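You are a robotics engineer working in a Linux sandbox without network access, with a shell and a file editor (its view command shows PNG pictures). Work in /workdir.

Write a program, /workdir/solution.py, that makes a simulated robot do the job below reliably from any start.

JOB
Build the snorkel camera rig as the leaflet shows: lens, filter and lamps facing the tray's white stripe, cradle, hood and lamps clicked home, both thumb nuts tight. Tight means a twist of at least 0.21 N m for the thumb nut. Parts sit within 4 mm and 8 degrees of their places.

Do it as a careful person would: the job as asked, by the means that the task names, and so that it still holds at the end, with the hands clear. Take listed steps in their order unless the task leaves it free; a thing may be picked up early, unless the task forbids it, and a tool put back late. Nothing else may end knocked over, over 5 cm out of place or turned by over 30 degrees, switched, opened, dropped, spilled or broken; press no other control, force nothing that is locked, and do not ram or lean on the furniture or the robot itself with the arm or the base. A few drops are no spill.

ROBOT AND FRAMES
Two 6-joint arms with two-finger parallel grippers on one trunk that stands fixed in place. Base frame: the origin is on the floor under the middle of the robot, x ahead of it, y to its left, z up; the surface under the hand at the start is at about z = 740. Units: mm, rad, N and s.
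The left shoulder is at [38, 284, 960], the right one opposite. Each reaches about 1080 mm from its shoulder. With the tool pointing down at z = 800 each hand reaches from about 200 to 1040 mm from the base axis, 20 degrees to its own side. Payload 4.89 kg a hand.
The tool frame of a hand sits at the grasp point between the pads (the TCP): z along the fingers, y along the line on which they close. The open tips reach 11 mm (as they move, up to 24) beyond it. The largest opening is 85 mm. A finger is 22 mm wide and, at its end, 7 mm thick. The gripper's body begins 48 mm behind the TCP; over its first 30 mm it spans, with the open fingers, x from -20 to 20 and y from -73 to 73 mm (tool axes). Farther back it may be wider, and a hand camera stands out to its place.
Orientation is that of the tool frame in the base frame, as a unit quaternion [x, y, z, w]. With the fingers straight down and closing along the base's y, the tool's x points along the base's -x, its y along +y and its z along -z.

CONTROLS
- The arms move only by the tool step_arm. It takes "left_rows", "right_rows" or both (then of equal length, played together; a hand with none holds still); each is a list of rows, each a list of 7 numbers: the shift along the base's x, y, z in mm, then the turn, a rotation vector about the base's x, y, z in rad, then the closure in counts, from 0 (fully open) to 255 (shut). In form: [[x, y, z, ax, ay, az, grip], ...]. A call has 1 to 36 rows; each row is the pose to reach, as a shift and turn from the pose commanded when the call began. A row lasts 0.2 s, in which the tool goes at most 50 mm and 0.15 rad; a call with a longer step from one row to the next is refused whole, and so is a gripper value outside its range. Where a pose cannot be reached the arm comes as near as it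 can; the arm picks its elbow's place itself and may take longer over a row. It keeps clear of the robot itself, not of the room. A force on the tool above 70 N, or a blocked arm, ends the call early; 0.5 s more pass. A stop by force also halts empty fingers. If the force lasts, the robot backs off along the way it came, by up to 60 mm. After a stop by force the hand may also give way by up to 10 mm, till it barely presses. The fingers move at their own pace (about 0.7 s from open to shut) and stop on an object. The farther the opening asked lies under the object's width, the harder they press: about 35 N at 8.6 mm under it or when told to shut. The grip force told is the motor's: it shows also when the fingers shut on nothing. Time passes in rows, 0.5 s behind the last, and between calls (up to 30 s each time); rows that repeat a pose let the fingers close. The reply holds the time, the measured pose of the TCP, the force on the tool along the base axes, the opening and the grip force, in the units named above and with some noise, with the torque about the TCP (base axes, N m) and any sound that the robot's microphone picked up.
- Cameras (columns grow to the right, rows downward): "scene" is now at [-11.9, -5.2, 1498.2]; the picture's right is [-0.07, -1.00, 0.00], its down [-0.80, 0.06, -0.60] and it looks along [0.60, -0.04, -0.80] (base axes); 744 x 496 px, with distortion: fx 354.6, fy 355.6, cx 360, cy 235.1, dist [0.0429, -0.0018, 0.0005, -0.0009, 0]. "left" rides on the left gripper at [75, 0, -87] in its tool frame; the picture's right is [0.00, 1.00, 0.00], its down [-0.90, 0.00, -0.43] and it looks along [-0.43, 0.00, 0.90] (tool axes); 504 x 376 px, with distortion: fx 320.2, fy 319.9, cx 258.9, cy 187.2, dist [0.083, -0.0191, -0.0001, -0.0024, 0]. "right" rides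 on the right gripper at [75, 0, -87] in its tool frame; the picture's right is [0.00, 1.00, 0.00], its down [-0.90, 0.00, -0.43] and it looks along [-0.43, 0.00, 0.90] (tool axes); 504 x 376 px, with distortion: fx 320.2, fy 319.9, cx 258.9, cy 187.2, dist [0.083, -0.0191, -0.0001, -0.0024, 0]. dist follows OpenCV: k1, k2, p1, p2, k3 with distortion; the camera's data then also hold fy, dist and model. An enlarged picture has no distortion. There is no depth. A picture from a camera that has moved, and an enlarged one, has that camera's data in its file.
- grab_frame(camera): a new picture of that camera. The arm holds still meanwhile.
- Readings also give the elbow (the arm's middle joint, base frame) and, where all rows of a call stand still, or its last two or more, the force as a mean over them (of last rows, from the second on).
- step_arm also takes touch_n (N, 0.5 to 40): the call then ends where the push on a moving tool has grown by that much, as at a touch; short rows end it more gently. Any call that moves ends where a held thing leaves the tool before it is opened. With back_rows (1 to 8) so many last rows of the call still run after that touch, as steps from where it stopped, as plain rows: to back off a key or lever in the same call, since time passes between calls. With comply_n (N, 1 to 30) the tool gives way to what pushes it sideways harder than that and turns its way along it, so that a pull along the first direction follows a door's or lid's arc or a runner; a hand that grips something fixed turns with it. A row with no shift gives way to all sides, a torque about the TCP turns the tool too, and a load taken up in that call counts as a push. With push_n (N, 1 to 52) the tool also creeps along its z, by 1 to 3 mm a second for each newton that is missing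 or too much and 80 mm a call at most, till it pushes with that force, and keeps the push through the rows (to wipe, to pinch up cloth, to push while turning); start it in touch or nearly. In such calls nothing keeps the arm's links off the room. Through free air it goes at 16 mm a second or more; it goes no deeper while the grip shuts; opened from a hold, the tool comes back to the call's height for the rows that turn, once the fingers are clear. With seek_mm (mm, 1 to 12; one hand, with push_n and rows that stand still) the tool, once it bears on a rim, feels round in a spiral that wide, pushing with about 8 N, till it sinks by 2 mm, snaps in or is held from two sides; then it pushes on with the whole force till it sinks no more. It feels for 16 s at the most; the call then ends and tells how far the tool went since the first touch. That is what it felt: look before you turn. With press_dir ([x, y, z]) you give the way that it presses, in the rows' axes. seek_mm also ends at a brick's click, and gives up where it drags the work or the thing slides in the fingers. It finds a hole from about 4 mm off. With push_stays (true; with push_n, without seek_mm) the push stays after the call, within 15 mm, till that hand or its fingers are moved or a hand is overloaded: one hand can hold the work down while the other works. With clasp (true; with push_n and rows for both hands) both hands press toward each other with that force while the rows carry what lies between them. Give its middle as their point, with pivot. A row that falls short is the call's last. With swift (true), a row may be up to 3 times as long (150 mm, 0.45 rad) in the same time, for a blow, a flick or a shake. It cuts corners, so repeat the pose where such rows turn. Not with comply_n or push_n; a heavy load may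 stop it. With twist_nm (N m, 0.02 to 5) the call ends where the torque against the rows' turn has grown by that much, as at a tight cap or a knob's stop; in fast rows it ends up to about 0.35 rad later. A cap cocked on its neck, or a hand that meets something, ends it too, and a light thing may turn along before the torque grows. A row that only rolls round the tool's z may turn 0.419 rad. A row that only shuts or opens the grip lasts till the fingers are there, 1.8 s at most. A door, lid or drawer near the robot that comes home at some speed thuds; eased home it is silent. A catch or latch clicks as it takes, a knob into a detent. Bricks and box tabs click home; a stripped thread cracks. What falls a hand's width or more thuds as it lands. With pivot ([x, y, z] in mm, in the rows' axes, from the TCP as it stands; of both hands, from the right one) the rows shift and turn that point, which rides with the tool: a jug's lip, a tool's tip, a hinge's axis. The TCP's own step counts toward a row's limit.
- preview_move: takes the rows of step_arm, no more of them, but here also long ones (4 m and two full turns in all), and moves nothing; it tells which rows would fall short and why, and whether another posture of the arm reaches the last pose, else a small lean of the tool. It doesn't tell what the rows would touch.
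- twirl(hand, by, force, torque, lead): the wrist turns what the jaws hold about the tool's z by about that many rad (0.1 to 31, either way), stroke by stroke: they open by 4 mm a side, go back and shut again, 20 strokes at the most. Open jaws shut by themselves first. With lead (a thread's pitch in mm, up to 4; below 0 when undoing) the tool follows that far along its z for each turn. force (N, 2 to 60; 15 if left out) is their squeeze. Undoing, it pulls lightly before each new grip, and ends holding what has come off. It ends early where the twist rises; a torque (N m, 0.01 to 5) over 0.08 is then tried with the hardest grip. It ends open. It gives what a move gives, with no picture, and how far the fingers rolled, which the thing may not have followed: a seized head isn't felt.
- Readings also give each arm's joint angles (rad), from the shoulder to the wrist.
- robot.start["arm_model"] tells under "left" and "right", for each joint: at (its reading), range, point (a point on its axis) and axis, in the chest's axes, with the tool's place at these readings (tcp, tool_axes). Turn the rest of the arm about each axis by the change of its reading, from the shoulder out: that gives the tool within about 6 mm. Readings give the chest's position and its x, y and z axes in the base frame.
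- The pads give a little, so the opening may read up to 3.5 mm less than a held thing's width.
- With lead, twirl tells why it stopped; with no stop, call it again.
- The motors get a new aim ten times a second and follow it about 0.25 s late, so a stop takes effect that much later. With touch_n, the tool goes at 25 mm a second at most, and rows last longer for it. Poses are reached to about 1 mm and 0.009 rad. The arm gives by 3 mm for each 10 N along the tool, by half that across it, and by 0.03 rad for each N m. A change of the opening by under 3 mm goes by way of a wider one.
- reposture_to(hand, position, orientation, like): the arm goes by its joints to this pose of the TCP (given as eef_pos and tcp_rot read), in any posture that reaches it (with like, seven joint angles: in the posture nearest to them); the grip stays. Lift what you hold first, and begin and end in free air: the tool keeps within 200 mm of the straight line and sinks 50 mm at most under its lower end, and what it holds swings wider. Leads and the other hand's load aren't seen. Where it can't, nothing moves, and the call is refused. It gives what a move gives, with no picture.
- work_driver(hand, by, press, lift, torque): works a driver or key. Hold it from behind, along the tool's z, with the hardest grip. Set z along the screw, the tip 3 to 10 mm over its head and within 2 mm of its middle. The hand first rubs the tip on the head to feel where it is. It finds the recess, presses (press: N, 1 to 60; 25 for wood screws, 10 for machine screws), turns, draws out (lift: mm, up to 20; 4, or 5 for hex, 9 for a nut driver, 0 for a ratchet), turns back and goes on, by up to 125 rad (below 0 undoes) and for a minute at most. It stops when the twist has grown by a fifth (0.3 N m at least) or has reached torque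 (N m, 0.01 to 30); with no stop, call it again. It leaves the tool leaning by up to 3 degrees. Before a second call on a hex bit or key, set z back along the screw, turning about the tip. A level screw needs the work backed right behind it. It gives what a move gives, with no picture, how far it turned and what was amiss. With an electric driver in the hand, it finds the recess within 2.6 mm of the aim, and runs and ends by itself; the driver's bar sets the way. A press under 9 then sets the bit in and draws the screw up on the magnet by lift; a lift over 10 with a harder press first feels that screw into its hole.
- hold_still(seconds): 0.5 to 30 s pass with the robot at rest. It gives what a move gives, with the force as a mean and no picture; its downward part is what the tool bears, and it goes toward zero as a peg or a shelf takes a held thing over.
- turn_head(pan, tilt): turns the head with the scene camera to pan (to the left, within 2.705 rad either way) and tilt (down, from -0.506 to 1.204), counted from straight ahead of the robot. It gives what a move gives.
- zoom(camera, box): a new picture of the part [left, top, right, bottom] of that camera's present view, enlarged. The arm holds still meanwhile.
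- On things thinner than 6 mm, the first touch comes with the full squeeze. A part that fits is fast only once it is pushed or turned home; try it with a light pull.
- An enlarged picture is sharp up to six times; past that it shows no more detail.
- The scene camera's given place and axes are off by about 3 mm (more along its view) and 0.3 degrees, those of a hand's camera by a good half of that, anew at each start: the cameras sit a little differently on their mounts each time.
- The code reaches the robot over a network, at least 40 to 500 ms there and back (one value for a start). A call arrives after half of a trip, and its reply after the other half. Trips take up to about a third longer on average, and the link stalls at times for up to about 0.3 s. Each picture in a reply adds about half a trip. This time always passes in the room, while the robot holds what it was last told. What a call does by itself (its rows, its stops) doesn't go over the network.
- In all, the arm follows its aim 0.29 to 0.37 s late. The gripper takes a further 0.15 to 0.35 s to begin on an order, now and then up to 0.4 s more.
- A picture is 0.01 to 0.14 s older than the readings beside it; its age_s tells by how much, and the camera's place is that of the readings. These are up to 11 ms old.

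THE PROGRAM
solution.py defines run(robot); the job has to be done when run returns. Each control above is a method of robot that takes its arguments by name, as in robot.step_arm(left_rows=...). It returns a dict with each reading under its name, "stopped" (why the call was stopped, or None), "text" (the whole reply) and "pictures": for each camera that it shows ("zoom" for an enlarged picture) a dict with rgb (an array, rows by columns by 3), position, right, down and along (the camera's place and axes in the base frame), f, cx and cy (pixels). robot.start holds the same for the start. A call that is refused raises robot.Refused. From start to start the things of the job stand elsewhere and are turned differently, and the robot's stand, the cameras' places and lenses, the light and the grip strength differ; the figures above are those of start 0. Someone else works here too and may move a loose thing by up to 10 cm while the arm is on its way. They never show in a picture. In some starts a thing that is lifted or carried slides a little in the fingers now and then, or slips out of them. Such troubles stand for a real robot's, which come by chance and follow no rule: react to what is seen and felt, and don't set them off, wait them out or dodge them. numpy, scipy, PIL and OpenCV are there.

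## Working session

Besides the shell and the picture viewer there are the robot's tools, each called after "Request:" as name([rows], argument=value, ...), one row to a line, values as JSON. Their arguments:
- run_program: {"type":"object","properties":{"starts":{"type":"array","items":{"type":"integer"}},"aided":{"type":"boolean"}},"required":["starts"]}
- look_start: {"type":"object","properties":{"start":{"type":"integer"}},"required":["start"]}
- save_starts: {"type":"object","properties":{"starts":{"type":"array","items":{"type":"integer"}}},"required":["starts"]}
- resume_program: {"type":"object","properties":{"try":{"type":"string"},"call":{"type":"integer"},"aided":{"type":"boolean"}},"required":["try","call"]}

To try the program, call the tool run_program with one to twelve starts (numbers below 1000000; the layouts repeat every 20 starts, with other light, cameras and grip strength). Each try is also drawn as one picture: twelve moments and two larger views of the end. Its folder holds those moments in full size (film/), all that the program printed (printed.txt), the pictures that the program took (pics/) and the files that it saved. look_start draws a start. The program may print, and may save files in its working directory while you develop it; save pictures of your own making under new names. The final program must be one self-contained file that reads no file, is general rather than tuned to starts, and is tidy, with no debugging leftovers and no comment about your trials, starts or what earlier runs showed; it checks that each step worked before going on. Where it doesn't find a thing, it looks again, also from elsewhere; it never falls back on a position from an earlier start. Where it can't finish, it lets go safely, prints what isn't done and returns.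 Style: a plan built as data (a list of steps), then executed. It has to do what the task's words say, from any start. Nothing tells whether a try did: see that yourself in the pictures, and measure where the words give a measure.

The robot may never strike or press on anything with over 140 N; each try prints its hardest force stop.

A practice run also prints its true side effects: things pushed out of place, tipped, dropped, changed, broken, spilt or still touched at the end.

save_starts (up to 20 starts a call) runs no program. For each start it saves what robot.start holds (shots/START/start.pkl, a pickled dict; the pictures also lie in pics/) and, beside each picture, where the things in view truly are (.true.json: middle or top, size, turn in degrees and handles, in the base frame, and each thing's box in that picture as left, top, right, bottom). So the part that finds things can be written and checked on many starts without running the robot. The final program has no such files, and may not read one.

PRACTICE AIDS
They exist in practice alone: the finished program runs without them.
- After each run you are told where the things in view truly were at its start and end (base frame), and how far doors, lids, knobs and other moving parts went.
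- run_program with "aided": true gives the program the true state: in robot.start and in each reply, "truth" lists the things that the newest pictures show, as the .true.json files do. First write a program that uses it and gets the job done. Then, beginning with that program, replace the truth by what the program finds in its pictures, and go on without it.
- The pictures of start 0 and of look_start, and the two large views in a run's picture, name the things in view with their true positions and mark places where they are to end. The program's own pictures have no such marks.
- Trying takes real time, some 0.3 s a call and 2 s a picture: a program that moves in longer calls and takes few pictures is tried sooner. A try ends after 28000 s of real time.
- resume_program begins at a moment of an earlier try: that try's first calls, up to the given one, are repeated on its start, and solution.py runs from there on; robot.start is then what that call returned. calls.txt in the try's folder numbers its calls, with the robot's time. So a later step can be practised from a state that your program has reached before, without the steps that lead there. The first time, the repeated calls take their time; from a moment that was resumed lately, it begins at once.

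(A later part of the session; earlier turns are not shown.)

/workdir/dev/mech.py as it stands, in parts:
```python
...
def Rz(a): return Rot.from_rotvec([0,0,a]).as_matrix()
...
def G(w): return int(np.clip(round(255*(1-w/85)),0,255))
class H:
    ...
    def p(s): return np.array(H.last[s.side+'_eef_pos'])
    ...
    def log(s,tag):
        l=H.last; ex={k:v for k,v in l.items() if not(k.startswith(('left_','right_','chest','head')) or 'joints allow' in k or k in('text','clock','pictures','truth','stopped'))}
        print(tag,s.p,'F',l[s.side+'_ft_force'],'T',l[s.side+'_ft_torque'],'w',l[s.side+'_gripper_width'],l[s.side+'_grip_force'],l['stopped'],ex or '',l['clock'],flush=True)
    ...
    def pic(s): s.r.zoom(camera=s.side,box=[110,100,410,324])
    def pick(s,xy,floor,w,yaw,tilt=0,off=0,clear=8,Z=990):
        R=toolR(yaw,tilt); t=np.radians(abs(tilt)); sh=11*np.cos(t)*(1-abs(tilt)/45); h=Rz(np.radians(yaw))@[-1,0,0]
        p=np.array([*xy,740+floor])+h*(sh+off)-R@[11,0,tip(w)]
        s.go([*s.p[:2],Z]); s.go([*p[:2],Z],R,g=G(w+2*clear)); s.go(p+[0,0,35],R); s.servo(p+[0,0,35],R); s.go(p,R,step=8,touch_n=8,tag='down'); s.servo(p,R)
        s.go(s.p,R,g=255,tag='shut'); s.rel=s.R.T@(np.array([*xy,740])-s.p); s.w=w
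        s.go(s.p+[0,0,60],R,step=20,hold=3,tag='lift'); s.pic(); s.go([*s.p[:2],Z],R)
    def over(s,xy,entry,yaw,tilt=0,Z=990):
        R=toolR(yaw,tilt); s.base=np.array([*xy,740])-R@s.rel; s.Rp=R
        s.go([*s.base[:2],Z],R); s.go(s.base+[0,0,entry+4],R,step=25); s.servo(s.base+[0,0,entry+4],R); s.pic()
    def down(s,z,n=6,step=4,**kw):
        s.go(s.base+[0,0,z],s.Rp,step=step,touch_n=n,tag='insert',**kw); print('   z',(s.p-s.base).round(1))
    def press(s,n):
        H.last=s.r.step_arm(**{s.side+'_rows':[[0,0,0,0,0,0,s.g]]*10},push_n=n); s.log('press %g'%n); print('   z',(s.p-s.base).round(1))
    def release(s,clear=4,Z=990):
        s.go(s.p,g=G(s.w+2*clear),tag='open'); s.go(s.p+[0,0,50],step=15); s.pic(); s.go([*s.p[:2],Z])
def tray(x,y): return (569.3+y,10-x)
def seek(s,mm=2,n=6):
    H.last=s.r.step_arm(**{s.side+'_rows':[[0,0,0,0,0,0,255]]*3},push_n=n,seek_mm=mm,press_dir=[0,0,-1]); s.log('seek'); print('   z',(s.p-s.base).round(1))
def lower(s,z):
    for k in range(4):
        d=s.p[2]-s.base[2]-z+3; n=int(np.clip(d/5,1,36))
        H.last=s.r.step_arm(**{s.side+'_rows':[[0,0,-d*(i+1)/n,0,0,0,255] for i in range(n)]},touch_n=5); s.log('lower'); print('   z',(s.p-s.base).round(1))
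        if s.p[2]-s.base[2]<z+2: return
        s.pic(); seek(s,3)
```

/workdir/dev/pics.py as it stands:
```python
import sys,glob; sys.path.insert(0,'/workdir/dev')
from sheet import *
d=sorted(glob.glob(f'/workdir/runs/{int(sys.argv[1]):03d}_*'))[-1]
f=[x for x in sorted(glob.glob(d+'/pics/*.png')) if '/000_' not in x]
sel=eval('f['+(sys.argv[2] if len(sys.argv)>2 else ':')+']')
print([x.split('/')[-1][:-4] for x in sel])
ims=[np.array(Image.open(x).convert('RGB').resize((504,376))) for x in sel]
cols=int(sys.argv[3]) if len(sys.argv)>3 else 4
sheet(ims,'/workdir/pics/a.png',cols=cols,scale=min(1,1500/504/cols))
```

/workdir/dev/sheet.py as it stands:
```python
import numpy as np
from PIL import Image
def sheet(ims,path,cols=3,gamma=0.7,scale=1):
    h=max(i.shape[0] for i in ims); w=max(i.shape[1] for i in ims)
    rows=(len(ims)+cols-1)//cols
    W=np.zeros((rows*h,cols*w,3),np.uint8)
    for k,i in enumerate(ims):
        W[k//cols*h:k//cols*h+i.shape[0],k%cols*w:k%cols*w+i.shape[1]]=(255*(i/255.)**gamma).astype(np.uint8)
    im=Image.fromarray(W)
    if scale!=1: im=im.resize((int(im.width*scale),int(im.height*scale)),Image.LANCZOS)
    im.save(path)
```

```bash
cd /workdir && cat runs/011_start0/log.txt | sed 's/stopped in row.*far along as the tool got//' | cut -c1-200; python3 dev/pics.py 11 :24 6
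```

```text
seek [ 564.5 -113.2  821.7] F [0.5, -1.0, -2.1] T [-0.01, 0.01, 0.01] w 39.9 34.4 None  337.5
   z [-0.5  0.  55.7]
lower [ 564.8 -113.1  779.7] F [-0.6, 0.7, 0.6] T [-0.03, -0.01, -0.01] w 39.9 34.6 "} 340.3
   z [-0.2  0.1 13.7]
open [ 564.5 -113.9  779.6] F [-0.2, 0.3, -0.1] T [0.0, 0.0, -0.01] w 49.4 0.0 None  341.8
GRIP
  servo 5 [-0.1  0.6 -0.1] [-0.002 -0.004 -0.006]
down [ 545.7 -232.4  820.5] F [0.1, -0.4, -0.3] T [-0.04, -0.01, 0.01] w 44.4 0.1 None  359.0
  servo 3 [-0.1  0.4 -0.6] [ 0.     0.006 -0.006]
shut [ 546.1 -232.5  819.4] F [-0.2, -0.4, -0.3] T [0.0, 0.02, -0.03] w 28.3 34.9 None  363.9
lift [ 546.3 -231.6  879.6] F [0.6, 0.8, -0.4] T [0.0, 0.0, 0.02] w 28.3 35.1 None  365.9
  servo 1 [-0.2 -0.1  0.6] [0.008 0.    0.005]
lower [ 568.5 -108.4  955.2] F [0.7, 0.2, 1.9] T [0.04, -0.05, -0.02] w 28.3 35.1 "} 374.4
   z [-1.300e+00 -1.000e-01  1.358e+02]
seek [ 569.3 -108.4  894.8] F [0.4, -0.2, -2.1] T [-0.01, -0.04, -0.02] w 27.5 34.8 None {'the right tool went since the first touch': [0.8, 0.1, -60.7]} 387.8
   z [-0.5 -0.1 75.4]
lower [ 569.5 -108.2  871.5] F [-1.2, 2.8, 0.7] T [0.04, 0.01, 0.02] w 27.5 35.2 "} 389.8
   z [-0.3  0.1 52.1]
seek [ 565.8 -109.4  855.8] F [-5.5, -5.6, 10.4] T [-0.02, -0.2, 0.12] w 27.5 34.5 None {'the right tool went since the first touch': [-3.7, -1.3, 0.1]} 412.2
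   z [-4.  -1.1 36.4]
lower [ 565.7 -109.4  855.8] F [-5.8, -6.1, 11.0] T [0.25, -0.23, -0.09] w 27.5 34.7 None  413.2
   z [-4.1 -1.1 36.4]
open [ 565.6 -109.4  855.8] F [-0.2, 0.6, 0.5] T [0.02, 0.01, -0.01] w 36.7 0.1 None  415.4
GRIP
  servo 5 [0.6 0.2 0.4] [-0.002 -0.005 -0.001]
down [ 764.1 -410.   815.6] F [0.0, 0.3, -0.1] T [0.04, 0.01, -0.02] w 44.6 0.0 None  432.6
  servo 5 [-0.8 -1.5 -0.7] [-0.001 -0.005  0.008]
shut [ 763.8 -409.   815.1] F [0.2, -0.7, 0.3] T [-0.04, 0.02, 0.0] w 27.6 34.6 None  440.5
lift [ 763.2 -410.2  874.5] F [0.0, 0.5, -0.7] T [-0.01, 0.01, -0.05] w 27.6 34.4 None  442.6
  servo 5 [ 0.5 -0.6 -0.2] [-0.005  0.001 -0.004]
lower [561.5 124.9 978.8] F [0.2, -0.8, 0.5] T [0.02, -0.04, 0.01] w 27.6 34.7 "} 456.7
   z [  0.3  -0.5 163.7]
seek [565.4 123.8 898.3] F [1.4, 0.4, 0.2] T [-0.01, -0.12, 0.01] w 27.6 35.0 None {'the right tool went since the first touch': [4.0, -1.1, -80.3]} 469.1
   z [ 4.2 -1.6 83.2]
lower [565.4 124.1 841.1] F [1.3, 0.6, 0.4] T [-0.04, -0.11, 0.02] w 27.6 35.2 "} 472.5
   z [ 4.2 -1.3 26. ]
open [565.4 124.1 841.1] F [0.1, 0.5, 0.1] T [-0.04, 0.0, 0.01] w 36.7 0.1 None  474.3
BAR
  servo 1 [-0.2 -0.3  0.2] [ 0.     0.    -0.001]
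down [691.1 -87.3 767. ] F [-0.5, -0.1, 0.1] T [-0.01, 0.01, 0.02] w 43.7 0.1 None  487.3
  servo 1 [ 0.2 -0.3 -0.6] [ 0.     0.    -0.001]
shut [691.2 -87.5 765. ] F [-0.7, 0.2, 0.1] T [-0.01, -0.05, 0.02] w 28.2 34.8 None  490.0
lift [691.9 -87.1 825.3] F [0.1, 0.4, -2.3] T [0.0, 0.01, 0.03] w 28.2 34.6 None  492.1
  servo 5 [-0.3  0.5 -0.5] [0. 0. 0.]
lower [569.1   9.8 928.9] F [0.8, 1.0, -0.3] T [-0.07, -0.02, -0.01] w 28.2 34.2 "} 505.0
   z [ -0.4   0.4 163.9]
seek [572.3   9.9 914.8] F [0.5, 0.8, -0.6] T [-0.06, -0.02, 0.04] w 28.2 34.8 stopped in row 3 (right hand): it sank and bears again, or is held from two sides; the commanded pose is now the measured
   z [  2.8   0.5 149.8]
lower [572.2   9.9 914.8] F [0.4, 0.2, -2.5] T [0.0, -0.01, -0.02] w 28.2 34.6 "} 513.7
   z [  2.7   0.5 149.8]
seek [572.8  11.8 909.1] F [0.6, 0.0, -2.1] T [0.06, 0.01, -0.02] w 28.2 34.9 stopped in row 3 (right hand): it sank and bears again, or is held from two sides; the commanded pose is now the measured 
   z [  3.3   2.4 144.1]
lower [572.9  11.8 909. ] F [-1.0, 0.7, -1.8] T [0.15, -0.01, 0.07] w 28.2 35.1 "} 518.8
   z [  3.4   2.4 144. ]
seek [572.5  11.9 908.8] F [0.1, -0.8, -2.1] T [0.05, 0.01, -0.04] w 28.2 34.5 stopped in row 3 (right hand): it sank and bears again, or is held from two sides; the commanded pose is now the measured
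   z [  3.    2.5 143.8]
lower [572.5  11.9 908.8] F [-0.2, -0.9, -1.7] T [0.06, 0.03, -0.01] w 28.2 35.0 "} 525.0
   z [  3.    2.5 143.8]
seek [570.8   8.9 907. ] F [4.6, 3.9, 1.8] T [-0.05, -0.17, -0.54] w 28.2 34.6 None {'the right tool went since the first touch': [-1.6, -2.8, -1.6]} 542.8
   z [  1.3  -0.5 142. ]
open [570.7   8.9 907.1] F [-0.1, -0.7, -0.2] T [0.01, 0.0, -0.03] w 36.7 0.0 None  544.9
FLOAT
  servo 1 [ 0.4 -0.2 -0.2] [-0.002  0.     0.006]
down [ 483.2 -262.1  769.2] F [0.2, 0.4, -1.3] T [0.0, -0.01, 0.01] w 67.7 0.1 None  557.1
  servo 1 [ 0.1 -0.2 -0.5] [-0.004  0.002 -0.004]
shut [ 484.2 -263.1  768.5] F [-0.8, -0.1, 0.0] T [0.02, 0.0, -0.03] w 51.9 34.6 None  560.2
lift [ 484.7 -262.7  827.6] F [-0.3, 0.2, 0.3] T [0.0, 0.02, -0.01] w 51.9 34.6 None  562.3
  servo 5 [-0.5 -0.3 -1.8] [-0.002  0.006 -0.004]
lower [ 569.4 -109.5  934.5] F [-0.5, 0.4, 0.6] T [-0.03, 0.0, -0.03] w 52.5 34.8 "} 575.9
   z [-1.00e-01 -1.50e+00  1.66e+02]
seek [ 570.2 -112.6  934.3] F [3.6, 0.9, 7.3] T [-0.1, -0.03, 0.04] w 52.1 34.7 None {'the right tool went since the first touch': [0.7, -3.0, 0.0]} 593.7
   z [  0.7  -4.6 165.8]
lower [ 569.2 -112.6  934.4] F [2.0, 0.7, 2.3] T [-0.03, -0.02, 0.01] w 52.1 34.2 "} 594.9
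   z [ -0.3  -4.6 165.9]
seek [ 568.7 -115.7  934.4] F [3.6, 1.9, 6.9] T [-0.04, -0.04, 0.07] w 52.1 34.9 None {'the right tool went since the first touch': [0.0, -3.1, 0.1]} 612.6
   z [ -0.8  -7.7 165.9]
lower [ 568.2 -115.8  934.5] F [-0.2, 0.4, 2.9] T [-0.02, 0.01, 0.03] w 52.1 34.5 "} 613.8
   z [ -1.3  -7.8 166. ]
seek [ 567.7 -118.9  934.7] F [2.5, 1.8, 7.1] T [-0.03, 0.0, 0.04] w 52.1 34.9 None {'the right tool went since the first touch': [0.1, -3.2, 0.1]} 631.5
   z [ -1.8 -10.9 166.2]
lower [ 567.2 -118.9  934.8] F [1.0, 0.3, 1.9] T [-0.03, -0.01, -0.01] w 52.1 34.5 "} 632.7
   z [ -2.3 -10.9 166.3]
seek [ 567.  -121.8  934.9] F [4.0, 1.9, 6.1] T [-0.05, -0.06, 0.01] w 52.1 34.0 None {'the right tool went since the first touch': [0.2, -2.9, 0.0]} 650.5
   z [ -2.5 -13.8 166.4]
open [ 566.8 -121.8  935. ] F [-0.3, 0.8, 0.4] T [0.01, 0.01, -0.02] w 58.8 0.0 None  652.9
FLOAT
  servo 3 [-0.1 -0.4  0.2] [-0.004  0.     0.   ]
down [ 694.7 -316.3  769.4] F [0.6, 0.2, -0.7] T [0.01, 0.01, 0.01] w 67.1 0.0 None  666.1
  servo 5 [-0.6 -0.3 -0.2] [-0.004  0.     0.   ]
shut [ 695.4 -317.1  768.8] F [0.4, -0.1, 0.3] T [-0.02, -0.01, 0.01] w 52.0 34.3 None  674.3
lift [ 695.1 -319.   827.8] F [-0.5, -0.8, 0.0] T [0.0, 0.02, 0.01] w 52.0 35.0 None  676.3
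  servo 1 [ 0.  -0.1  0.9] [0.004 0.006 0.   ]
lower [568.4 127.9 932.6] F [-0.6, -1.3, 0.7] T [-0.01, 0.03, -0.01] w 52.0 34.8 "} 685.6
   z [-3.000e-01 -1.000e-01  1.638e+02]
seek [568.9 124.9 932.4] F [1.5, 0.6, 5.6] T [0.03, -0.09, 0.02] w 52.0 35.3 None {'the right tool went since the first touch': [0.6, -2.9, -0.1]} 703.3
   z [  0.2  -3.1 163.6]
lower [568.8 124.8 932.2] F [-0.2, 0.2, 0.0] T [0.02, -0.02, 0.01] w 52.0 34.6 "} 704.5
   z [ 1.000e-01 -3.200e+00  1.634e+02]
seek [568.2 120.9 932.2] F [1.5, 1.4, 5.2] T [0.03, -0.06, 0.02] w 52.0 35.4 None {'the right tool went since the first touch': [0.4, -3.2, 0.0]} 722.3
   z [ -0.5  -7.1 163.4]
lower [568.  120.9 932.3] F [0.1, -0.7, 1.2] T [0.02, -0.01, -0.07] w 52.0 34.5 "} 723.5
   z [ -0.7  -7.1 163.5]
seek [568.5 117.8 932.2] F [1.8, 0.2, 5.2] T [0.04, -0.08, 0.01] w 52.0 34.2 None {'the right tool went since the first touch': [0.2, -3.2, -0.1]} 741.2
   z [ -0.2 -10.2 163.4]
lower [568.5 117.9 932.2] F [-0.6, -0.8, 1.6] T [-0.01, 0.01, 0.04] w 52.0 34.9 "} 742.4
   z [ -0.2 -10.1 163.4]
seek [568.3 115.1 932.1] F [0.9, 0.2, 6.3] T [0.1, -0.06, -0.02] w 52.0 35.0 None {'the right tool went since the first touch': [0.5, -3.0, 0.0]} 760.2
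   z [ -0.4 -12.9 163.3]
open [568.2 115.1 932.1] F [0.3, 0.4, -0.2] T [0.02, 0.02, 0.04] w 58.8 0.1 None {'heard': 'thud'} 762.5
NUT
  servo 3 [ 0.  -0.1 -0.6] [-0.002  0.    -0.004]
down [ 461.8 -187.6  766.1] F [0.0, 0.8, -0.6] T [-0.03, 0.01, 0.01] w 44.9 0.1 None  776.4
  servo 1 [-0.2  0.4 -0.2] [-0.002  0.    -0.004]
shut [ 460.6 -188.5  765. ] F [0.3, 0.8, 0.1] T [0.0, 0.02, -0.01] w 28.4 35.2 None  779.2
lift [ 459.9 -189.9  823.9] F [-0.8, -0.9, -1.4] T [0.01, 0.03, 0.01] w 28.4 35.1 None  781.2
None [ 570.3 -106.8  968.2] F [0.8, 0.6, 5.7] T [-0.08, 0.05, -0.01] w 28.4 34.9 stopped in row 3 (right hand): the force on the tool passed its limit at 75 N (the readings are from after the stop); t
None [ 571.7 -106.5  967.6] F [0.2, 0.8, 6.3] T [-0.11, 0.03, 0.01] w 28.4 34.2 stopped in row 1 (right hand): the force on the tool passed its limit at 75 N (the readings are from after the stop); th
None [ 573.9 -106.1  967.5] F [-0.3, 1.1, 7.3] T [-0.11, 0.06, 0.01] w 28.4 35.1 stopped in row 1 (right hand): the force on the tool passed its limit at 78 N (the readings are from after the stop); t
None [ 574.9 -106.4  967.3] F [0.3, 0.8, 7.2] T [-0.12, 0.04, -0.02] w 28.4 35.0 stopped in row 1 (right hand): the force on the tool passed its limit at 75 N (the readings are from after the stop); t
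None [ 575.1 -106.3  967.3] F [-1.2, 0.9, 7.7] T [-0.11, 0.13, -0.02] w 28.4 35.0 stopped in row 1 (right hand): the force on the tool passed its limit at 75 N (the readings are from after the stop); 
None [ 576.5 -106.   967.2] F [0.1, 0.4, 6.7] T [-0.09, 0.07, -0.05] w 28.4 34.7 stopped in row 1 (right hand): the force on the tool passed its limit at 74 N (the readings are from after the stop); t
None [ 577.  -105.9  967.1] F [-2.1, 0.8, 7.7] T [-0.14, 0.11, -0.03] w 28.4 34.6 stopped in row 1 (right hand): the force on the tool passed its limit at 74 N (the readings are from after the stop); 
  servo 5 [ 8.1  1.4 34.1] [-0.03  -0.022 -0.002]
insert [ 576.8 -106.5  966.9] F [-1.7, 0.7, 3.2] T [-0.04, 0.08, -0.01] w 28.4 35.3 "} 795.4
   z [  7.9   0.8 201.9]
['256_zoom', '274_zoom', '279_zoom', '281_zoom', '285_zoom', '289_zoom', '292_zoom', '313_zoom', '323_zoom', '325_zoom', '329_zoom', '332_zoom', '342_zoom', '353_zoom', '355_zoom', '358_zoom', '361_zoom', '365_zoom', '367_zoom', '370_zoom', '381_zoom', '391_zoom', '393_zoom', '397_zoom']
```

View /workdir/pics/a.png

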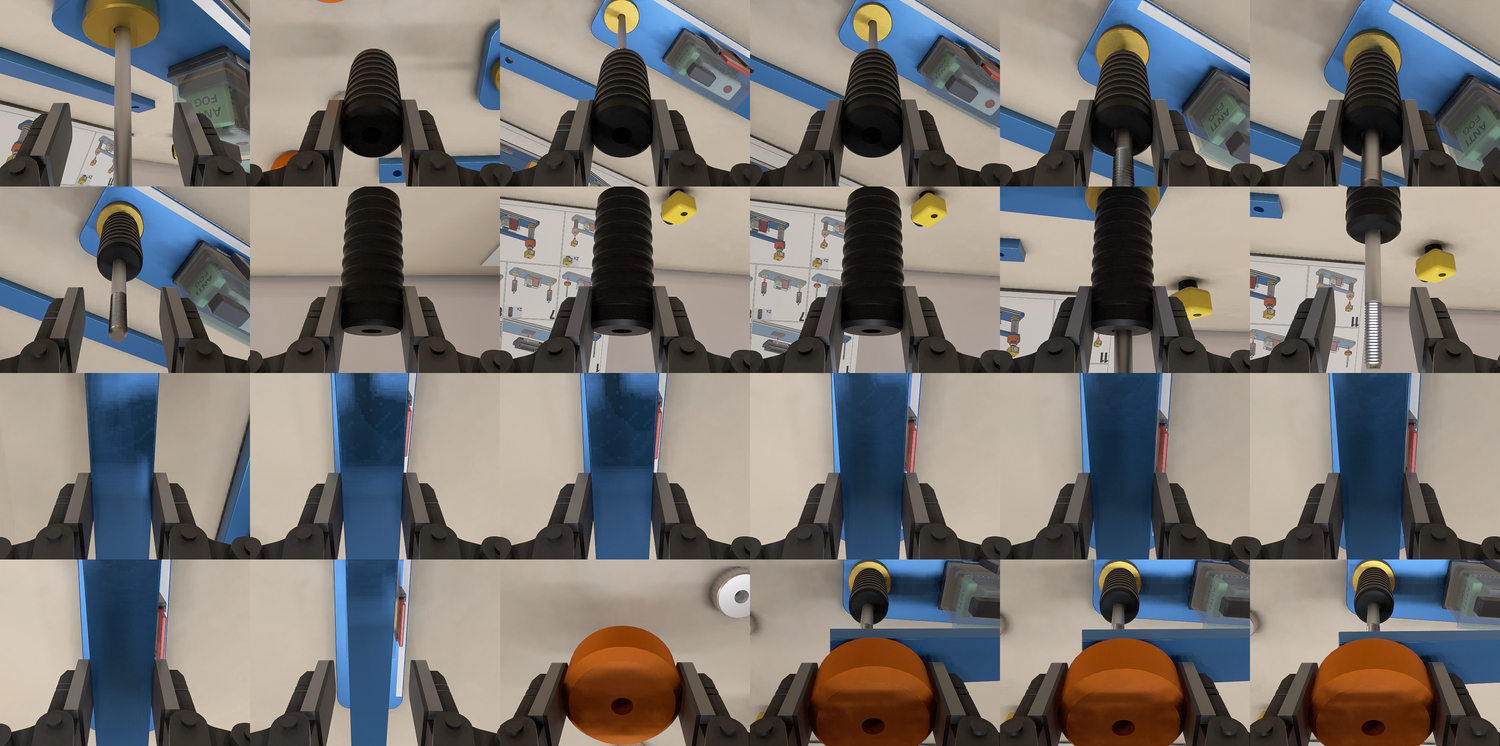

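```bash
cd /workdir && python3 - <<'EOF'
s=open('dev/mech.py').read()
s=s[:s.index('def lower')]+'''def lower(s,z,c=2):
    for k in range(4):
        d=s.p[2]-s.base[2]-z+3; n=int(np.clip(d/5,1,36))
        H.last=s.r.step_arm(**{s.side+'_rows':[[0,0,-d*(i+1)/n,0,0,0,255] for i in range(n)]},touch_n=5,**({'comply_n':c} if c else {})); s.log('lower'); print('   z',(s.p-s.base).round(1), Rot.from_matrix(s.R@s.Rp.T).as_rotvec().round(3))
        h=s.p[2]-s.base[2]
        if h<z+2: return
        s.pic()
        if min(abs(h-164),abs(h-136))<2: seek(s,2.5)
    raise SystemExit
'''
open('dev/mech.py','w').write(s)
EOF
cat dev/mech.py > solution.py && cat >> solution.py <<'EOF'
def run(robot):
  try:
    sys.stdout=open('log.txt','w')
    R=H(robot,'right',255)
    R.base=R.p-[0,0,135.8]; R.w=41; R.Rp=R.R
    seek(R); lower(R,14); R.release(); 
    print('GRIP'); R.pick((546,-232),72-26,28.5,40,-39)
    R.over(tray(118,0),164,45,-39,Z=1020); lower(R,26); R.pic(); R.release(Z=1020)
    print('GRIP'); R.pick((772,-408),72-26,28.5,0,-39)
    R.over(tray(-118,0),164,10,-39,Z=1020); lower(R,26); R.pic(); R.release()
    print('BAR'); R.pick((691-1.5,-87+42),1.5,28,-88,0)
    robot.zoom(camera='right',box=[0,0,504,376])
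    R.over(tray(-42,0),164,-90); robot.zoom(camera='right',box=[0,0,504,376]); lower(R,98,0); R.pic(); R.release()
    print('FLOAT'); R.pick((484,-263),8,51,0,0)
    R.over(tray(118,0),164,0); lower(R,108); R.pic(); R.release()
    print('FLOAT'); R.pick((696,-317),8,51,0,0)
    R.over(tray(-118,0),164,0); lower(R,108); R.pic(); R.release()
    print('NUT'); R.pick((461,-189),1.5,29,0,0)
    R.over(tray(118,0),164,0); R.down(150,n=4,step=2); R.pic()
  except SystemExit: pass
EOF
```

```text
(no output)
```

Request:
resume_program(try="010_start0", call=210, aided=true)

```text
start 0: the program ran to its end; ended at 566 s after 162 calls; force stops 0; side effects: rig nut0 is still touched; picture: runs/012_start0/film.png
truly, at the start (base frame, mm): camera tray middle [569.0, 10.0, 822.0], turned -90.0 degrees; snorkel camera middle [882.0, 264.0, 761.0], turned -18.0 degrees; anti-fog insert middle [663.0, 387.0, 766.0], turned -107.0 degrees; dive filter middle [626.0, 398.0, 775.0], turned -107.0 degrees; bridge bar middle [691.0, -87.0, 745.0], turned -88.0 degrees; trim weight middle [416.0, -406.0, 746.0], turned -162.0 degrees; hand grip middle [772.0, -408.0, 776.0], turned 144.0 degrees; foam float middle [484.0, -263.0, 754.0], turned -165.0 degrees; trim weight middle [359.0, -12.0, 746.0], turned 68.0 degrees; hand grip middle [546.0, -232.0, 776.0], turned -2.0 degrees; foam float middle [696.0, -317.0, 754.0], turned 93.0 degrees; housing cradle middle [621.0, 223.0, 752.0], turned -148.0 degrees; housing hood middle [435.0, 108.0, 771.0], turned -44.0 degrees; thumb nut middle [461.0, -189.0, 747.0], turned -73.0 degrees; dive lamp middle [751.0, -238.0, 761.0], turned 163.0 degrees; thumb nut middle [613.0, -257.0, 747.0], turned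 23.0 degrees
truly, at the end (base frame, mm): camera tray middle [569.0, 10.0, 822.0], turned -90.0 degrees; snorkel camera middle [570.0, 17.0, 785.0], turned -90.0 degrees; anti-fog insert middle [569.0, -23.0, 784.0], turned -91.0 degrees; dive filter middle [542.0, 17.0, 799.0], turned -90.0 degrees; bridge bar middle [570.0, 10.0, 843.0], turned -90.0 degrees; trim weight middle [569.0, 128.0, 760.0], turned 142.0 degrees; hand grip middle [569.0, 128.0, 802.0], turned 154.0 degrees; foam float middle [569.0, -108.0, 862.0], turned -166.0 degrees; trim weight middle [569.0, -108.0, 760.0], turned 10.0 degrees; hand grip middle [569.0, -108.0, 802.0], turned 3.0 degrees; foam float middle [568.0, 128.0, 862.0], turned 93.0 degrees; housing cradle middle [569.0, 10.0, 766.0], turned -90.0 degrees; housing hood middle [565.0, 10.0, 795.0], turned -90.0 degrees; thumb nut middle [569.0, -107.0, 910.0], turned -72.0 degrees; dive lamp middle [751.0, -238.0, 761.0], turned 163.0 degrees; thumb nut middle [613.0, -257.0, 747.0], turned 23.0 degrees
```

```bash
cd /workdir && cat runs/012_start0/log.txt | sed 's/stopped in row.*far along as the tool got//' | grep -v "servo\|^down\|^lift" | cut -c1-200; python3 dev/pics.py 12 -18: 6; tail -3 runs/012_start0/calls.txt
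```

```text
seek [ 564.5 -113.2  821.7] F [0.5, -1.0, -2.1] T [-0.01, 0.01, 0.01] w 39.9 34.4 None  337.5
   z [-0.5  0.  55.7]
lower [ 564.3 -113.2  779.7] F [-0.5, 0.7, 0.8] T [-0.03, -0.02, -0.02] w 39.9 34.6 "} 340.2
   z [-0.7  0.  13.7] [-0.001 -0.001  0.   ]
open [ 564.2 -113.2  779.6] F [-0.6, -0.3, -0.1] T [0.0, 0.0, -0.01] w 49.6 0.0 None  341.7
GRIP
shut [ 539.9 -237.5  811.3] F [-0.1, 0.6, 0.8] T [0.02, -0.04, 0.05] w 28.3 34.3 None  357.5
lower [ 563.8 -113.9  837.5] F [0.9, 0.0, 1.0] T [-0.01, -0.01, 0.0] w 28.3 34.8 "} 371.1
   z [ 0.1 -0.1 26.2] [0.001 0.003 0.002]
open [ 563.7 -113.9  837.5] F [0.1, 0.9, 0.4] T [0.04, -0.02, -0.04] w 36.5 0.1 None  372.9
GRIP
shut [ 764.4 -407.6  811.6] F [0.2, -0.3, -0.3] T [0.02, -0.03, 0.0] w 27.6 35.0 None  389.7
lower [562.2 126.7 837.6] F [0.9, 0.1, 0.2] T [0.04, -0.07, -0.01] w 27.6 34.6 "} 411.5
   z [ 0.2 -0.3 26. ] [ 0.007  0.004 -0.002]
open [562.2 126.7 837.7] F [0.5, 1.4, -0.3] T [0.01, 0.05, 0.01] w 36.8 0.0 None  413.3
BAR
shut [689.  -45.  765.2] F [0.9, 0.5, 0.1] T [0.02, 0.0, 0.09] w 27.9 34.9 None  431.1
lower [569.3  52.4 863.3] F [-0.7, 0.5, -1.7] T [0.09, -0.01, 0.02] w 27.9 34.9 "} 449.6
   z [ 0.7  0.3 98.1] [ 0.004 -0.001  0.003]
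open [569.3  52.6 863.3] F [-0.2, -0.7, -0.6] T [-0.01, 0.02, 0.0] w 36.1 0.0 None  451.3
FLOAT
shut [ 483.8 -262.6  769. ] F [0.5, -0.2, -0.6] T [0.02, -0.02, 0.01] w 51.7 35.1 None  468.0
lower [ 569.5 -107.8  877.1] F [0.0, -0.1, 1.1] T [-0.03, 0.02, 0.01] w 51.7 33.8 "} 483.0
   z [  0.4  -0.3 108.1] [ 0.006 -0.002  0.002]
open [ 569.5 -107.8  877.1] F [0.6, -0.6, -1.1] T [-0.01, 0.02, 0.0] w 58.9 0.1 None  485.2
FLOAT
shut [ 695.4 -318.   769.2] F [-0.4, -0.3, -0.1] T [0.02, -0.02, -0.01] w 51.9 34.6 None  504.8
lower [568.8 127.2 932.5] F [-0.6, 0.8, 0.3] T [0.0, -0.02, 0.02] w 51.9 35.2 "} 521.4
   z [1.000e-01 2.000e-01 1.633e+02] [-0.004  0.004  0.002]
seek [567.8 128.4 877.3] F [-0.6, 0.5, 0.5] T [0.01, 0.0, 0.01] w 51.9 35.1 stopped in row 3 (right hand): it sank and bears again, or is held from two sides; the commanded pose is now the measured on
   z [ -0.9   1.4 108.1]
lower [567.8 128.5 877.3] F [0.3, -0.4, 0.1] T [0.04, 0.0, -0.02] w 51.9 34.8 "} 532.3
   z [ -0.9   1.5 108.1] [-0.006 -0.002  0.002]
open [567.8 128.5 877.3] F [-0.6, -0.1, -0.3] T [0.01, -0.02, 0.01] w 58.9 0.1 None  534.1
NUT
shut [ 460.8 -188.6  764.9] F [0.8, -0.3, 0.1] T [0.0, -0.01, -0.02] w 28.4 34.8 None  554.9
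insert [ 568.7 -107.1  927.2] F [-0.2, -2.8, 0.0] T [-0.08, 0.02, 0.01] w 28.4 34.2 "} 565.1
   z [ -0.3   0.5 162.3]
['321_zoom', '323_zoom', '332_zoom', '333_zoom', '336_zoom', '339_zoom', '350_zoom', '359_zoom', '361_zoom', '364_zoom', '380_zoom', '390_zoom', '392_zoom', '396_zoom', '399_zoom', '415_zoom', '421_zoom', '423_zoom']
370 563.2 s zoom
371 565.1 s step_arm
372 565.3 s zoom
```

View /workdir/pics/a.png

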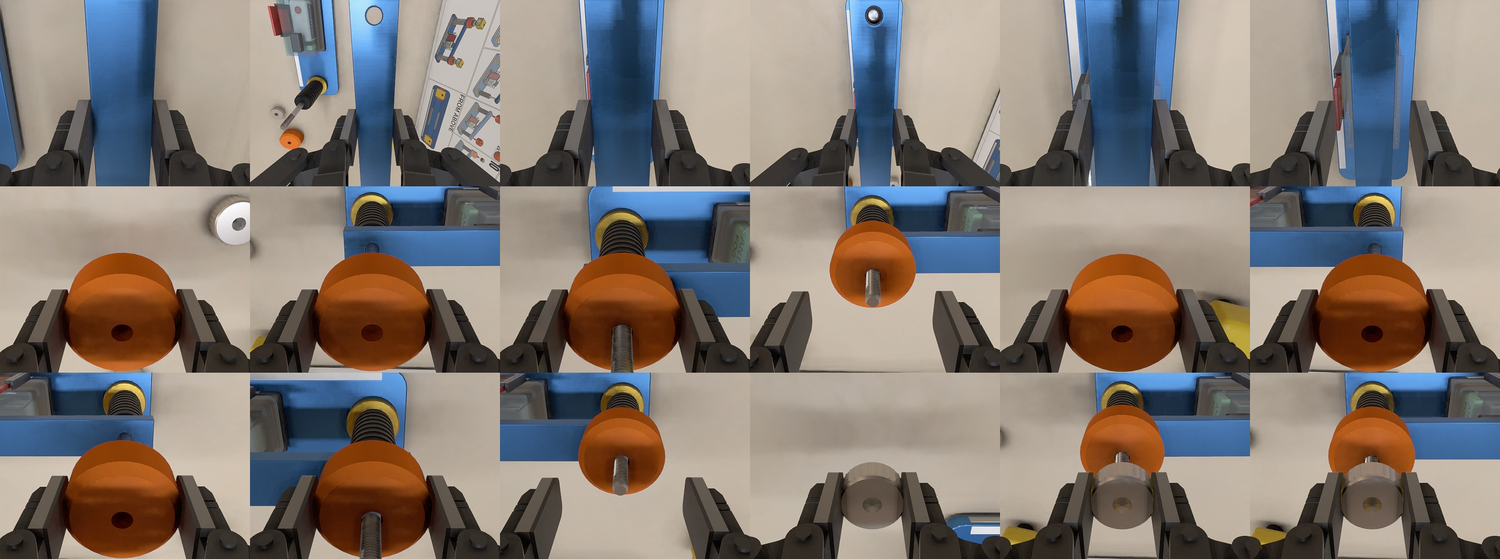

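```bash
cd /workdir && cat dev/mech.py > solution.py && cat >> solution.py <<'EOF'
def run(robot):
    sys.stdout=open('log.txt','w')
    R=H(robot,'right',255)
    R.base=R.p-[0,0,162.3]; R.w=29; R.Rp=R.R
    key="right joints allow a turn about the tool's z of"
    print(H.last[key])
    for i in range(3):
        H.last=robot.step_arm(right_rows=[[0,0,0,0,0,-0.1*(k+1),255] for k in range(8)],push_n=4); R.log('turn'); print('   z',(R.p-R.base).round(1),H.last[key])
    R.pic()
    for i in range(3):
        H.last=robot.twirl(hand='right',by=12.57,force=15,torque=0.3,lead=1.5); R.log('twirl'); print('   z',(R.p-R.base).round(1),H.last[key]); print(H.last['text'][-600:])
        R.pic()
        r=robot.zoom(camera='scene',box=[130,100,600,400])
        print([t for t in r['truth'] if 'nut' in t['name']])
EOF
```

```text
(no output)
```

Request:
resume_program(try="012_start0", call=371, aided=true)

```text
start 0: the program crashed; ended at 587 s after 5 calls; force stops 0; side effects: none; picture: runs/013_start0/film.png
truly, at the start (base frame, mm): camera tray middle [569.0, 10.0, 822.0], turned -90.0 degrees; snorkel camera middle [882.0, 264.0, 761.0], turned -18.0 degrees; anti-fog insert middle [663.0, 387.0, 766.0], turned -107.0 degrees; dive filter middle [626.0, 398.0, 775.0], turned -107.0 degrees; bridge bar middle [691.0, -87.0, 745.0], turned -88.0 degrees; trim weight middle [416.0, -406.0, 746.0], turned -162.0 degrees; hand grip middle [772.0, -408.0, 776.0], turned 144.0 degrees; foam float middle [484.0, -263.0, 754.0], turned -165.0 degrees; trim weight middle [359.0, -12.0, 746.0], turned 68.0 degrees; hand grip middle [546.0, -232.0, 776.0], turned -2.0 degrees; foam float middle [696.0, -317.0, 754.0], turned 93.0 degrees; housing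 cradle middle [621.0, 223.0, 752.0], turned -148.0 degrees; housing hood middle [435.0, 108.0, 771.0], turned -44.0 degrees; thumb nut middle [461.0, -189.0, 747.0], turned -73.0 degrees; dive lamp middle [751.0, -238.0, 761.0], turned 163.0 degrees; thumb nut middle [613.0, -257.0, 747.0], turned 23.0 degrees
truly, at the end (base frame, mm): camera tray middle [569.0, 10.0, 822.0], turned -90.0 degrees; snorkel camera middle [569.0, 17.0, 785.0], turned -90.0 degrees; anti-fog insert middle [569.0, -23.0, 784.0], turned -91.0 degrees; dive filter middle [542.0, 17.0, 799.0], turned -90.0 degrees; bridge bar middle [691.0, -87.0, 745.0], turned -88.0 degrees; trim weight middle [569.0, 128.0, 760.0], turned 142.0 degrees; hand grip middle [772.0, -408.0, 776.0], turned 144.0 degrees; foam float middle [484.0, -263.0, 754.0], turned -165.0 degrees; trim weight middle [569.0, -108.0, 760.0], turned 10.0 degrees; hand grip middle [569.0, -108.0, 802.0], turned 5.0 degrees; foam float middle [696.0, -317.0, 754.0], turned 93.0 degrees; housing cradle middle [569.0, 10.0, 766.0], turned -90.0 degrees; housing hood middle [565.0, 10.0, 795.0], turned -90.0 degrees; thumb nut middle [461.0, -189.0, 747.0], turned -73.0 degrees; dive lamp middle [751.0, -238.0, 761.0], turned 163.0 degrees; thumb nut middle [613.0, -257.0, 747.0], turned 23.0 degrees
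Traceback (most recent call last):
  File "solution.py", line 70, in run
    H.last=robot.twirl(hand='right',by=12.57,force=15,torque=0.3,lead=1.5); R.log('twirl'); print('   z',(R.p-R.base).round(1),H.last[key]); print(H.last['text'][-600:])
                                                                                                                               ~~~~~~^^^^^
KeyError: "right joints allow a turn about the tool's z of"
```

```bash
cd /workdir && cat runs/013_start0/log.txt | cut -c1-400; cat runs/013_start0/calls.txt | tail -6; python3 dev/pics.py 13 -3: 3
```

```text
[2.618, -3.316]
turn [ 574.6 -108.8  953.9] F [0.5, -1.0, -0.8] T [0.0, -0.03, 0.01] w 0.0 28.2 None  579.1
   z [  0.4   0.  150.4] [1.92, -4.189]
turn [ 574.3 -109.   940.6] F [-0.3, -0.6, -0.1] T [-0.03, 0.03, 0.0] w 0.0 28.0 None  581.5
   z [ 1.000e-01 -2.000e-01  1.371e+02] [1.047, -4.887]
turn [ 574.4 -109.2  928.6] F [-0.6, -0.3, -0.1] T [-0.01, 0.01, -0.01] w 0.0 28.1 None  584.0
   z [  0.2  -0.4 125.1] [0.349, -5.76]
twirl [ 574.4 -109.3  928.7] F [-0.4, -0.3, 1.3] T [0.02, -0.02, 0.02] w 0.0 28.3 the jaws are shut, and hold nothing {'fingers rolled': 0.0, 'strokes': 0} 586.7
371 576.7 s step_arm
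372 579.1 s step_arm
373 581.5 s step_arm
374 584.0 s step_arm
375 584.3 s zoom
376 586.7 s twirl
['427_zoom']
```

View /workdir/runs/013_start0/film.png

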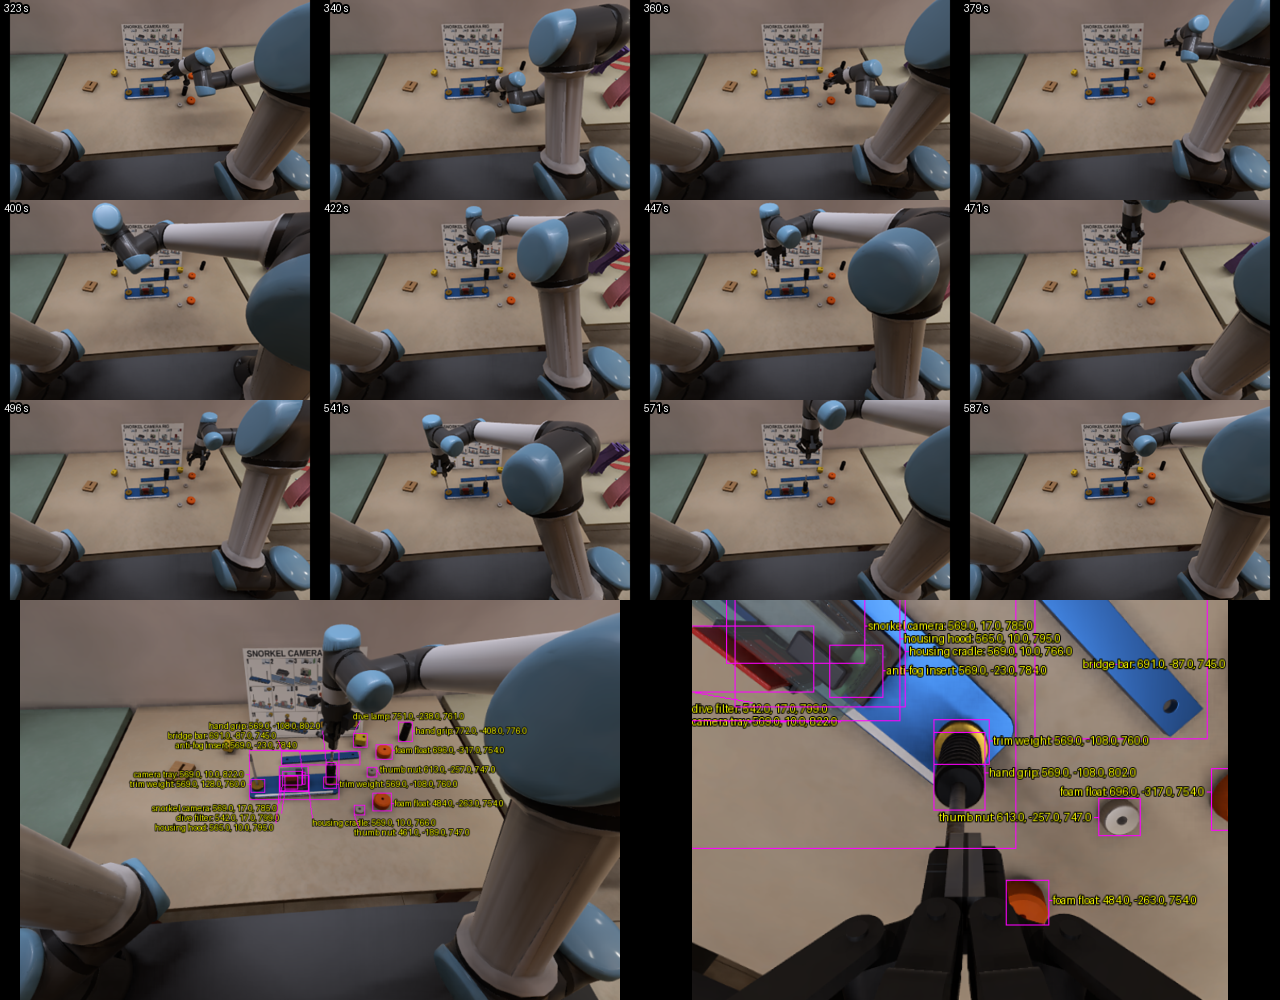

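```bash
cd /workdir && cat dev/mech.py > solution.py && cat >> solution.py <<'EOF'
def tr(robot,name):
    r=robot.zoom(camera='right',box=[110,100,410,324]); print('   TRUE',[(t['name'],t['centre'],t['yaw']) for t in r['truth'] if any(n in t['name'] for n in name)])
def run(robot):
  try:
    sys.stdout=open('log.txt','w')
    R=H(robot,'right',255)
    R.base=R.p-[0,0,135.8]; R.w=41; R.Rp=R.R
    seek(R); lower(R,14); R.release(); 
    print('GRIP'); R.pick((546,-232),72-26,28.5,40,-39)
    R.over(tray(118,0),164,45,-39,Z=1020); lower(R,26); R.release(Z=1020)
    print('GRIP'); R.pick((772,-408),72-26,28.5,0,-39)
    R.over(tray(-118,0),164,10,-39,Z=1020); lower(R,26); R.release()
    print('BAR'); R.pick((691-1.5,-87+42),1.5,28,-88,0)
    R.over(tray(-42,0),164,-90); lower(R,98,0); R.release()
    print('FLOAT'); R.pick((484,-263),8,51,0,0)
    R.over(tray(118,0),164,0); lower(R,108);  R.release()
    print('FLOAT'); R.pick((696,-317),8,51,0,0)
    R.over(tray(-118,0),164,0); lower(R,108); R.release()
    print('NUT'); R.pick((461,-189),1.5,29,0,0)
    R.over(tray(118,0),164,0); R.down(150,n=4,step=2); R.pic()
    for i in range(3):
        H.last=robot.step_arm(right_rows=[[0,0,0,0,0,-0.1*(k+1),255] for k in range(8)],push_n=4); R.log('turn'); print('   z',(R.p-R.base).round(1))
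    for i in range(8):
        H.last=robot.twirl(hand='right',by=12.57,force=15,torque=0.3,lead=2); R.log('twirl'); print('   z',(R.p-R.base).round(1),H.last['right_joint angles'])
        tr(robot,['nut','tray'])
        if H.last['stopped']: break
    R.g=G(45); R.release(8)
    print('NUT'); R.pick((613,-257),1.5,29,0,0)
    R.over(tray(-118,0),164,0); R.down(150,n=4,step=2); R.pic()
    for i in range(6):
        H.last=robot.twirl(hand='right',by=25,force=15,torque=0.3,lead=3); R.log('twirl'); print('   z',(R.p-R.base).round(1),H.last['right_joint angles'])
        tr(robot,['nut','tray'])
        if H.last['stopped']: break
    R.g=G(45); R.release(8)
    print('LAMP'); R.pick(np.array([751,-238])+2*Rz(np.radians(163))[:2,1],24,35.6,163-90,0)
    R.over(tray(118,0),164,-180+0); R.down(146); R.pic(); R.press(10); R.press(20);  R.release(); tr(robot,['lamp','tray'])
  except SystemExit: pass
EOF
sed -i 's/R.over(tray(118,0),164,-180+0)/R.over(tray(118,0),164,179)/' solution.py
```

```text
(no output)
```

Request:
resume_program(try="010_start0", call=210, aided=true)

```text
start 0: the program ran to its end; ended at 1007 s after 234 calls; force stops 0; side effects: none; picture: runs/014_start0/film.png
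truly, at the start (base frame, mm): camera tray middle [569.0, 10.0, 822.0], turned -90.0 degrees; snorkel camera middle [882.0, 264.0, 761.0], turned -18.0 degrees; anti-fog insert middle [663.0, 387.0, 766.0], turned -107.0 degrees; dive filter middle [626.0, 398.0, 775.0], turned -107.0 degrees; bridge bar middle [691.0, -87.0, 745.0], turned -88.0 degrees; trim weight middle [416.0, -406.0, 746.0], turned -162.0 degrees; hand grip middle [772.0, -408.0, 776.0], turned 144.0 degrees; foam float middle [484.0, -263.0, 754.0], turned -165.0 degrees; trim weight middle [359.0, -12.0, 746.0], turned 68.0 degrees; hand grip middle [546.0, -232.0, 776.0], turned -2.0 degrees; foam float middle [696.0, -317.0, 754.0], turned 93.0 degrees; housing cradle middle [621.0, 223.0, 752.0], turned -148.0 degrees; housing hood middle [435.0, 108.0, 771.0], turned -44.0 degrees; thumb nut middle [461.0, -189.0, 747.0], turned -73.0 degrees; dive lamp middle [751.0, -238.0, 761.0], turned 163.0 degrees; thumb nut middle [613.0, -257.0, 747.0], turned 23.0 degrees
truly, at the end (base frame, mm): camera tray middle [569.0, 10.0, 822.0], turned -90.0 degrees; snorkel camera middle [570.0, 16.0, 785.0], turned -90.0 degrees; anti-fog insert middle [569.0, -23.0, 784.0], turned -90.0 degrees; dive filter middle [542.0, 17.0, 799.0], turned -90.0 degrees; bridge bar middle [570.0, 10.0, 843.0], turned -90.0 degrees; trim weight middle [569.0, 128.0, 760.0], turned 142.0 degrees; hand grip middle [569.0, 127.0, 802.0], turned 153.0 degrees; foam float middle [570.0, -108.0, 862.0], turned -165.0 degrees; trim weight middle [570.0, -109.0, 760.0], turned 10.0 degrees; hand grip middle [569.0, -107.0, 802.0], turned 3.0 degrees; foam float middle [569.0, 128.0, 862.0], turned 93.0 degrees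; housing cradle middle [569.0, 10.0, 766.0], turned -90.0 degrees; housing hood middle [565.0, 10.0, 795.0], turned -90.0 degrees; thumb nut middle [569.0, -108.0, 883.0], turned -125.0 degrees; dive lamp middle [567.0, -108.0, 917.0], turned -91.0 degrees; thumb nut middle [569.0, 128.0, 883.0], turned -104.0 degrees
```

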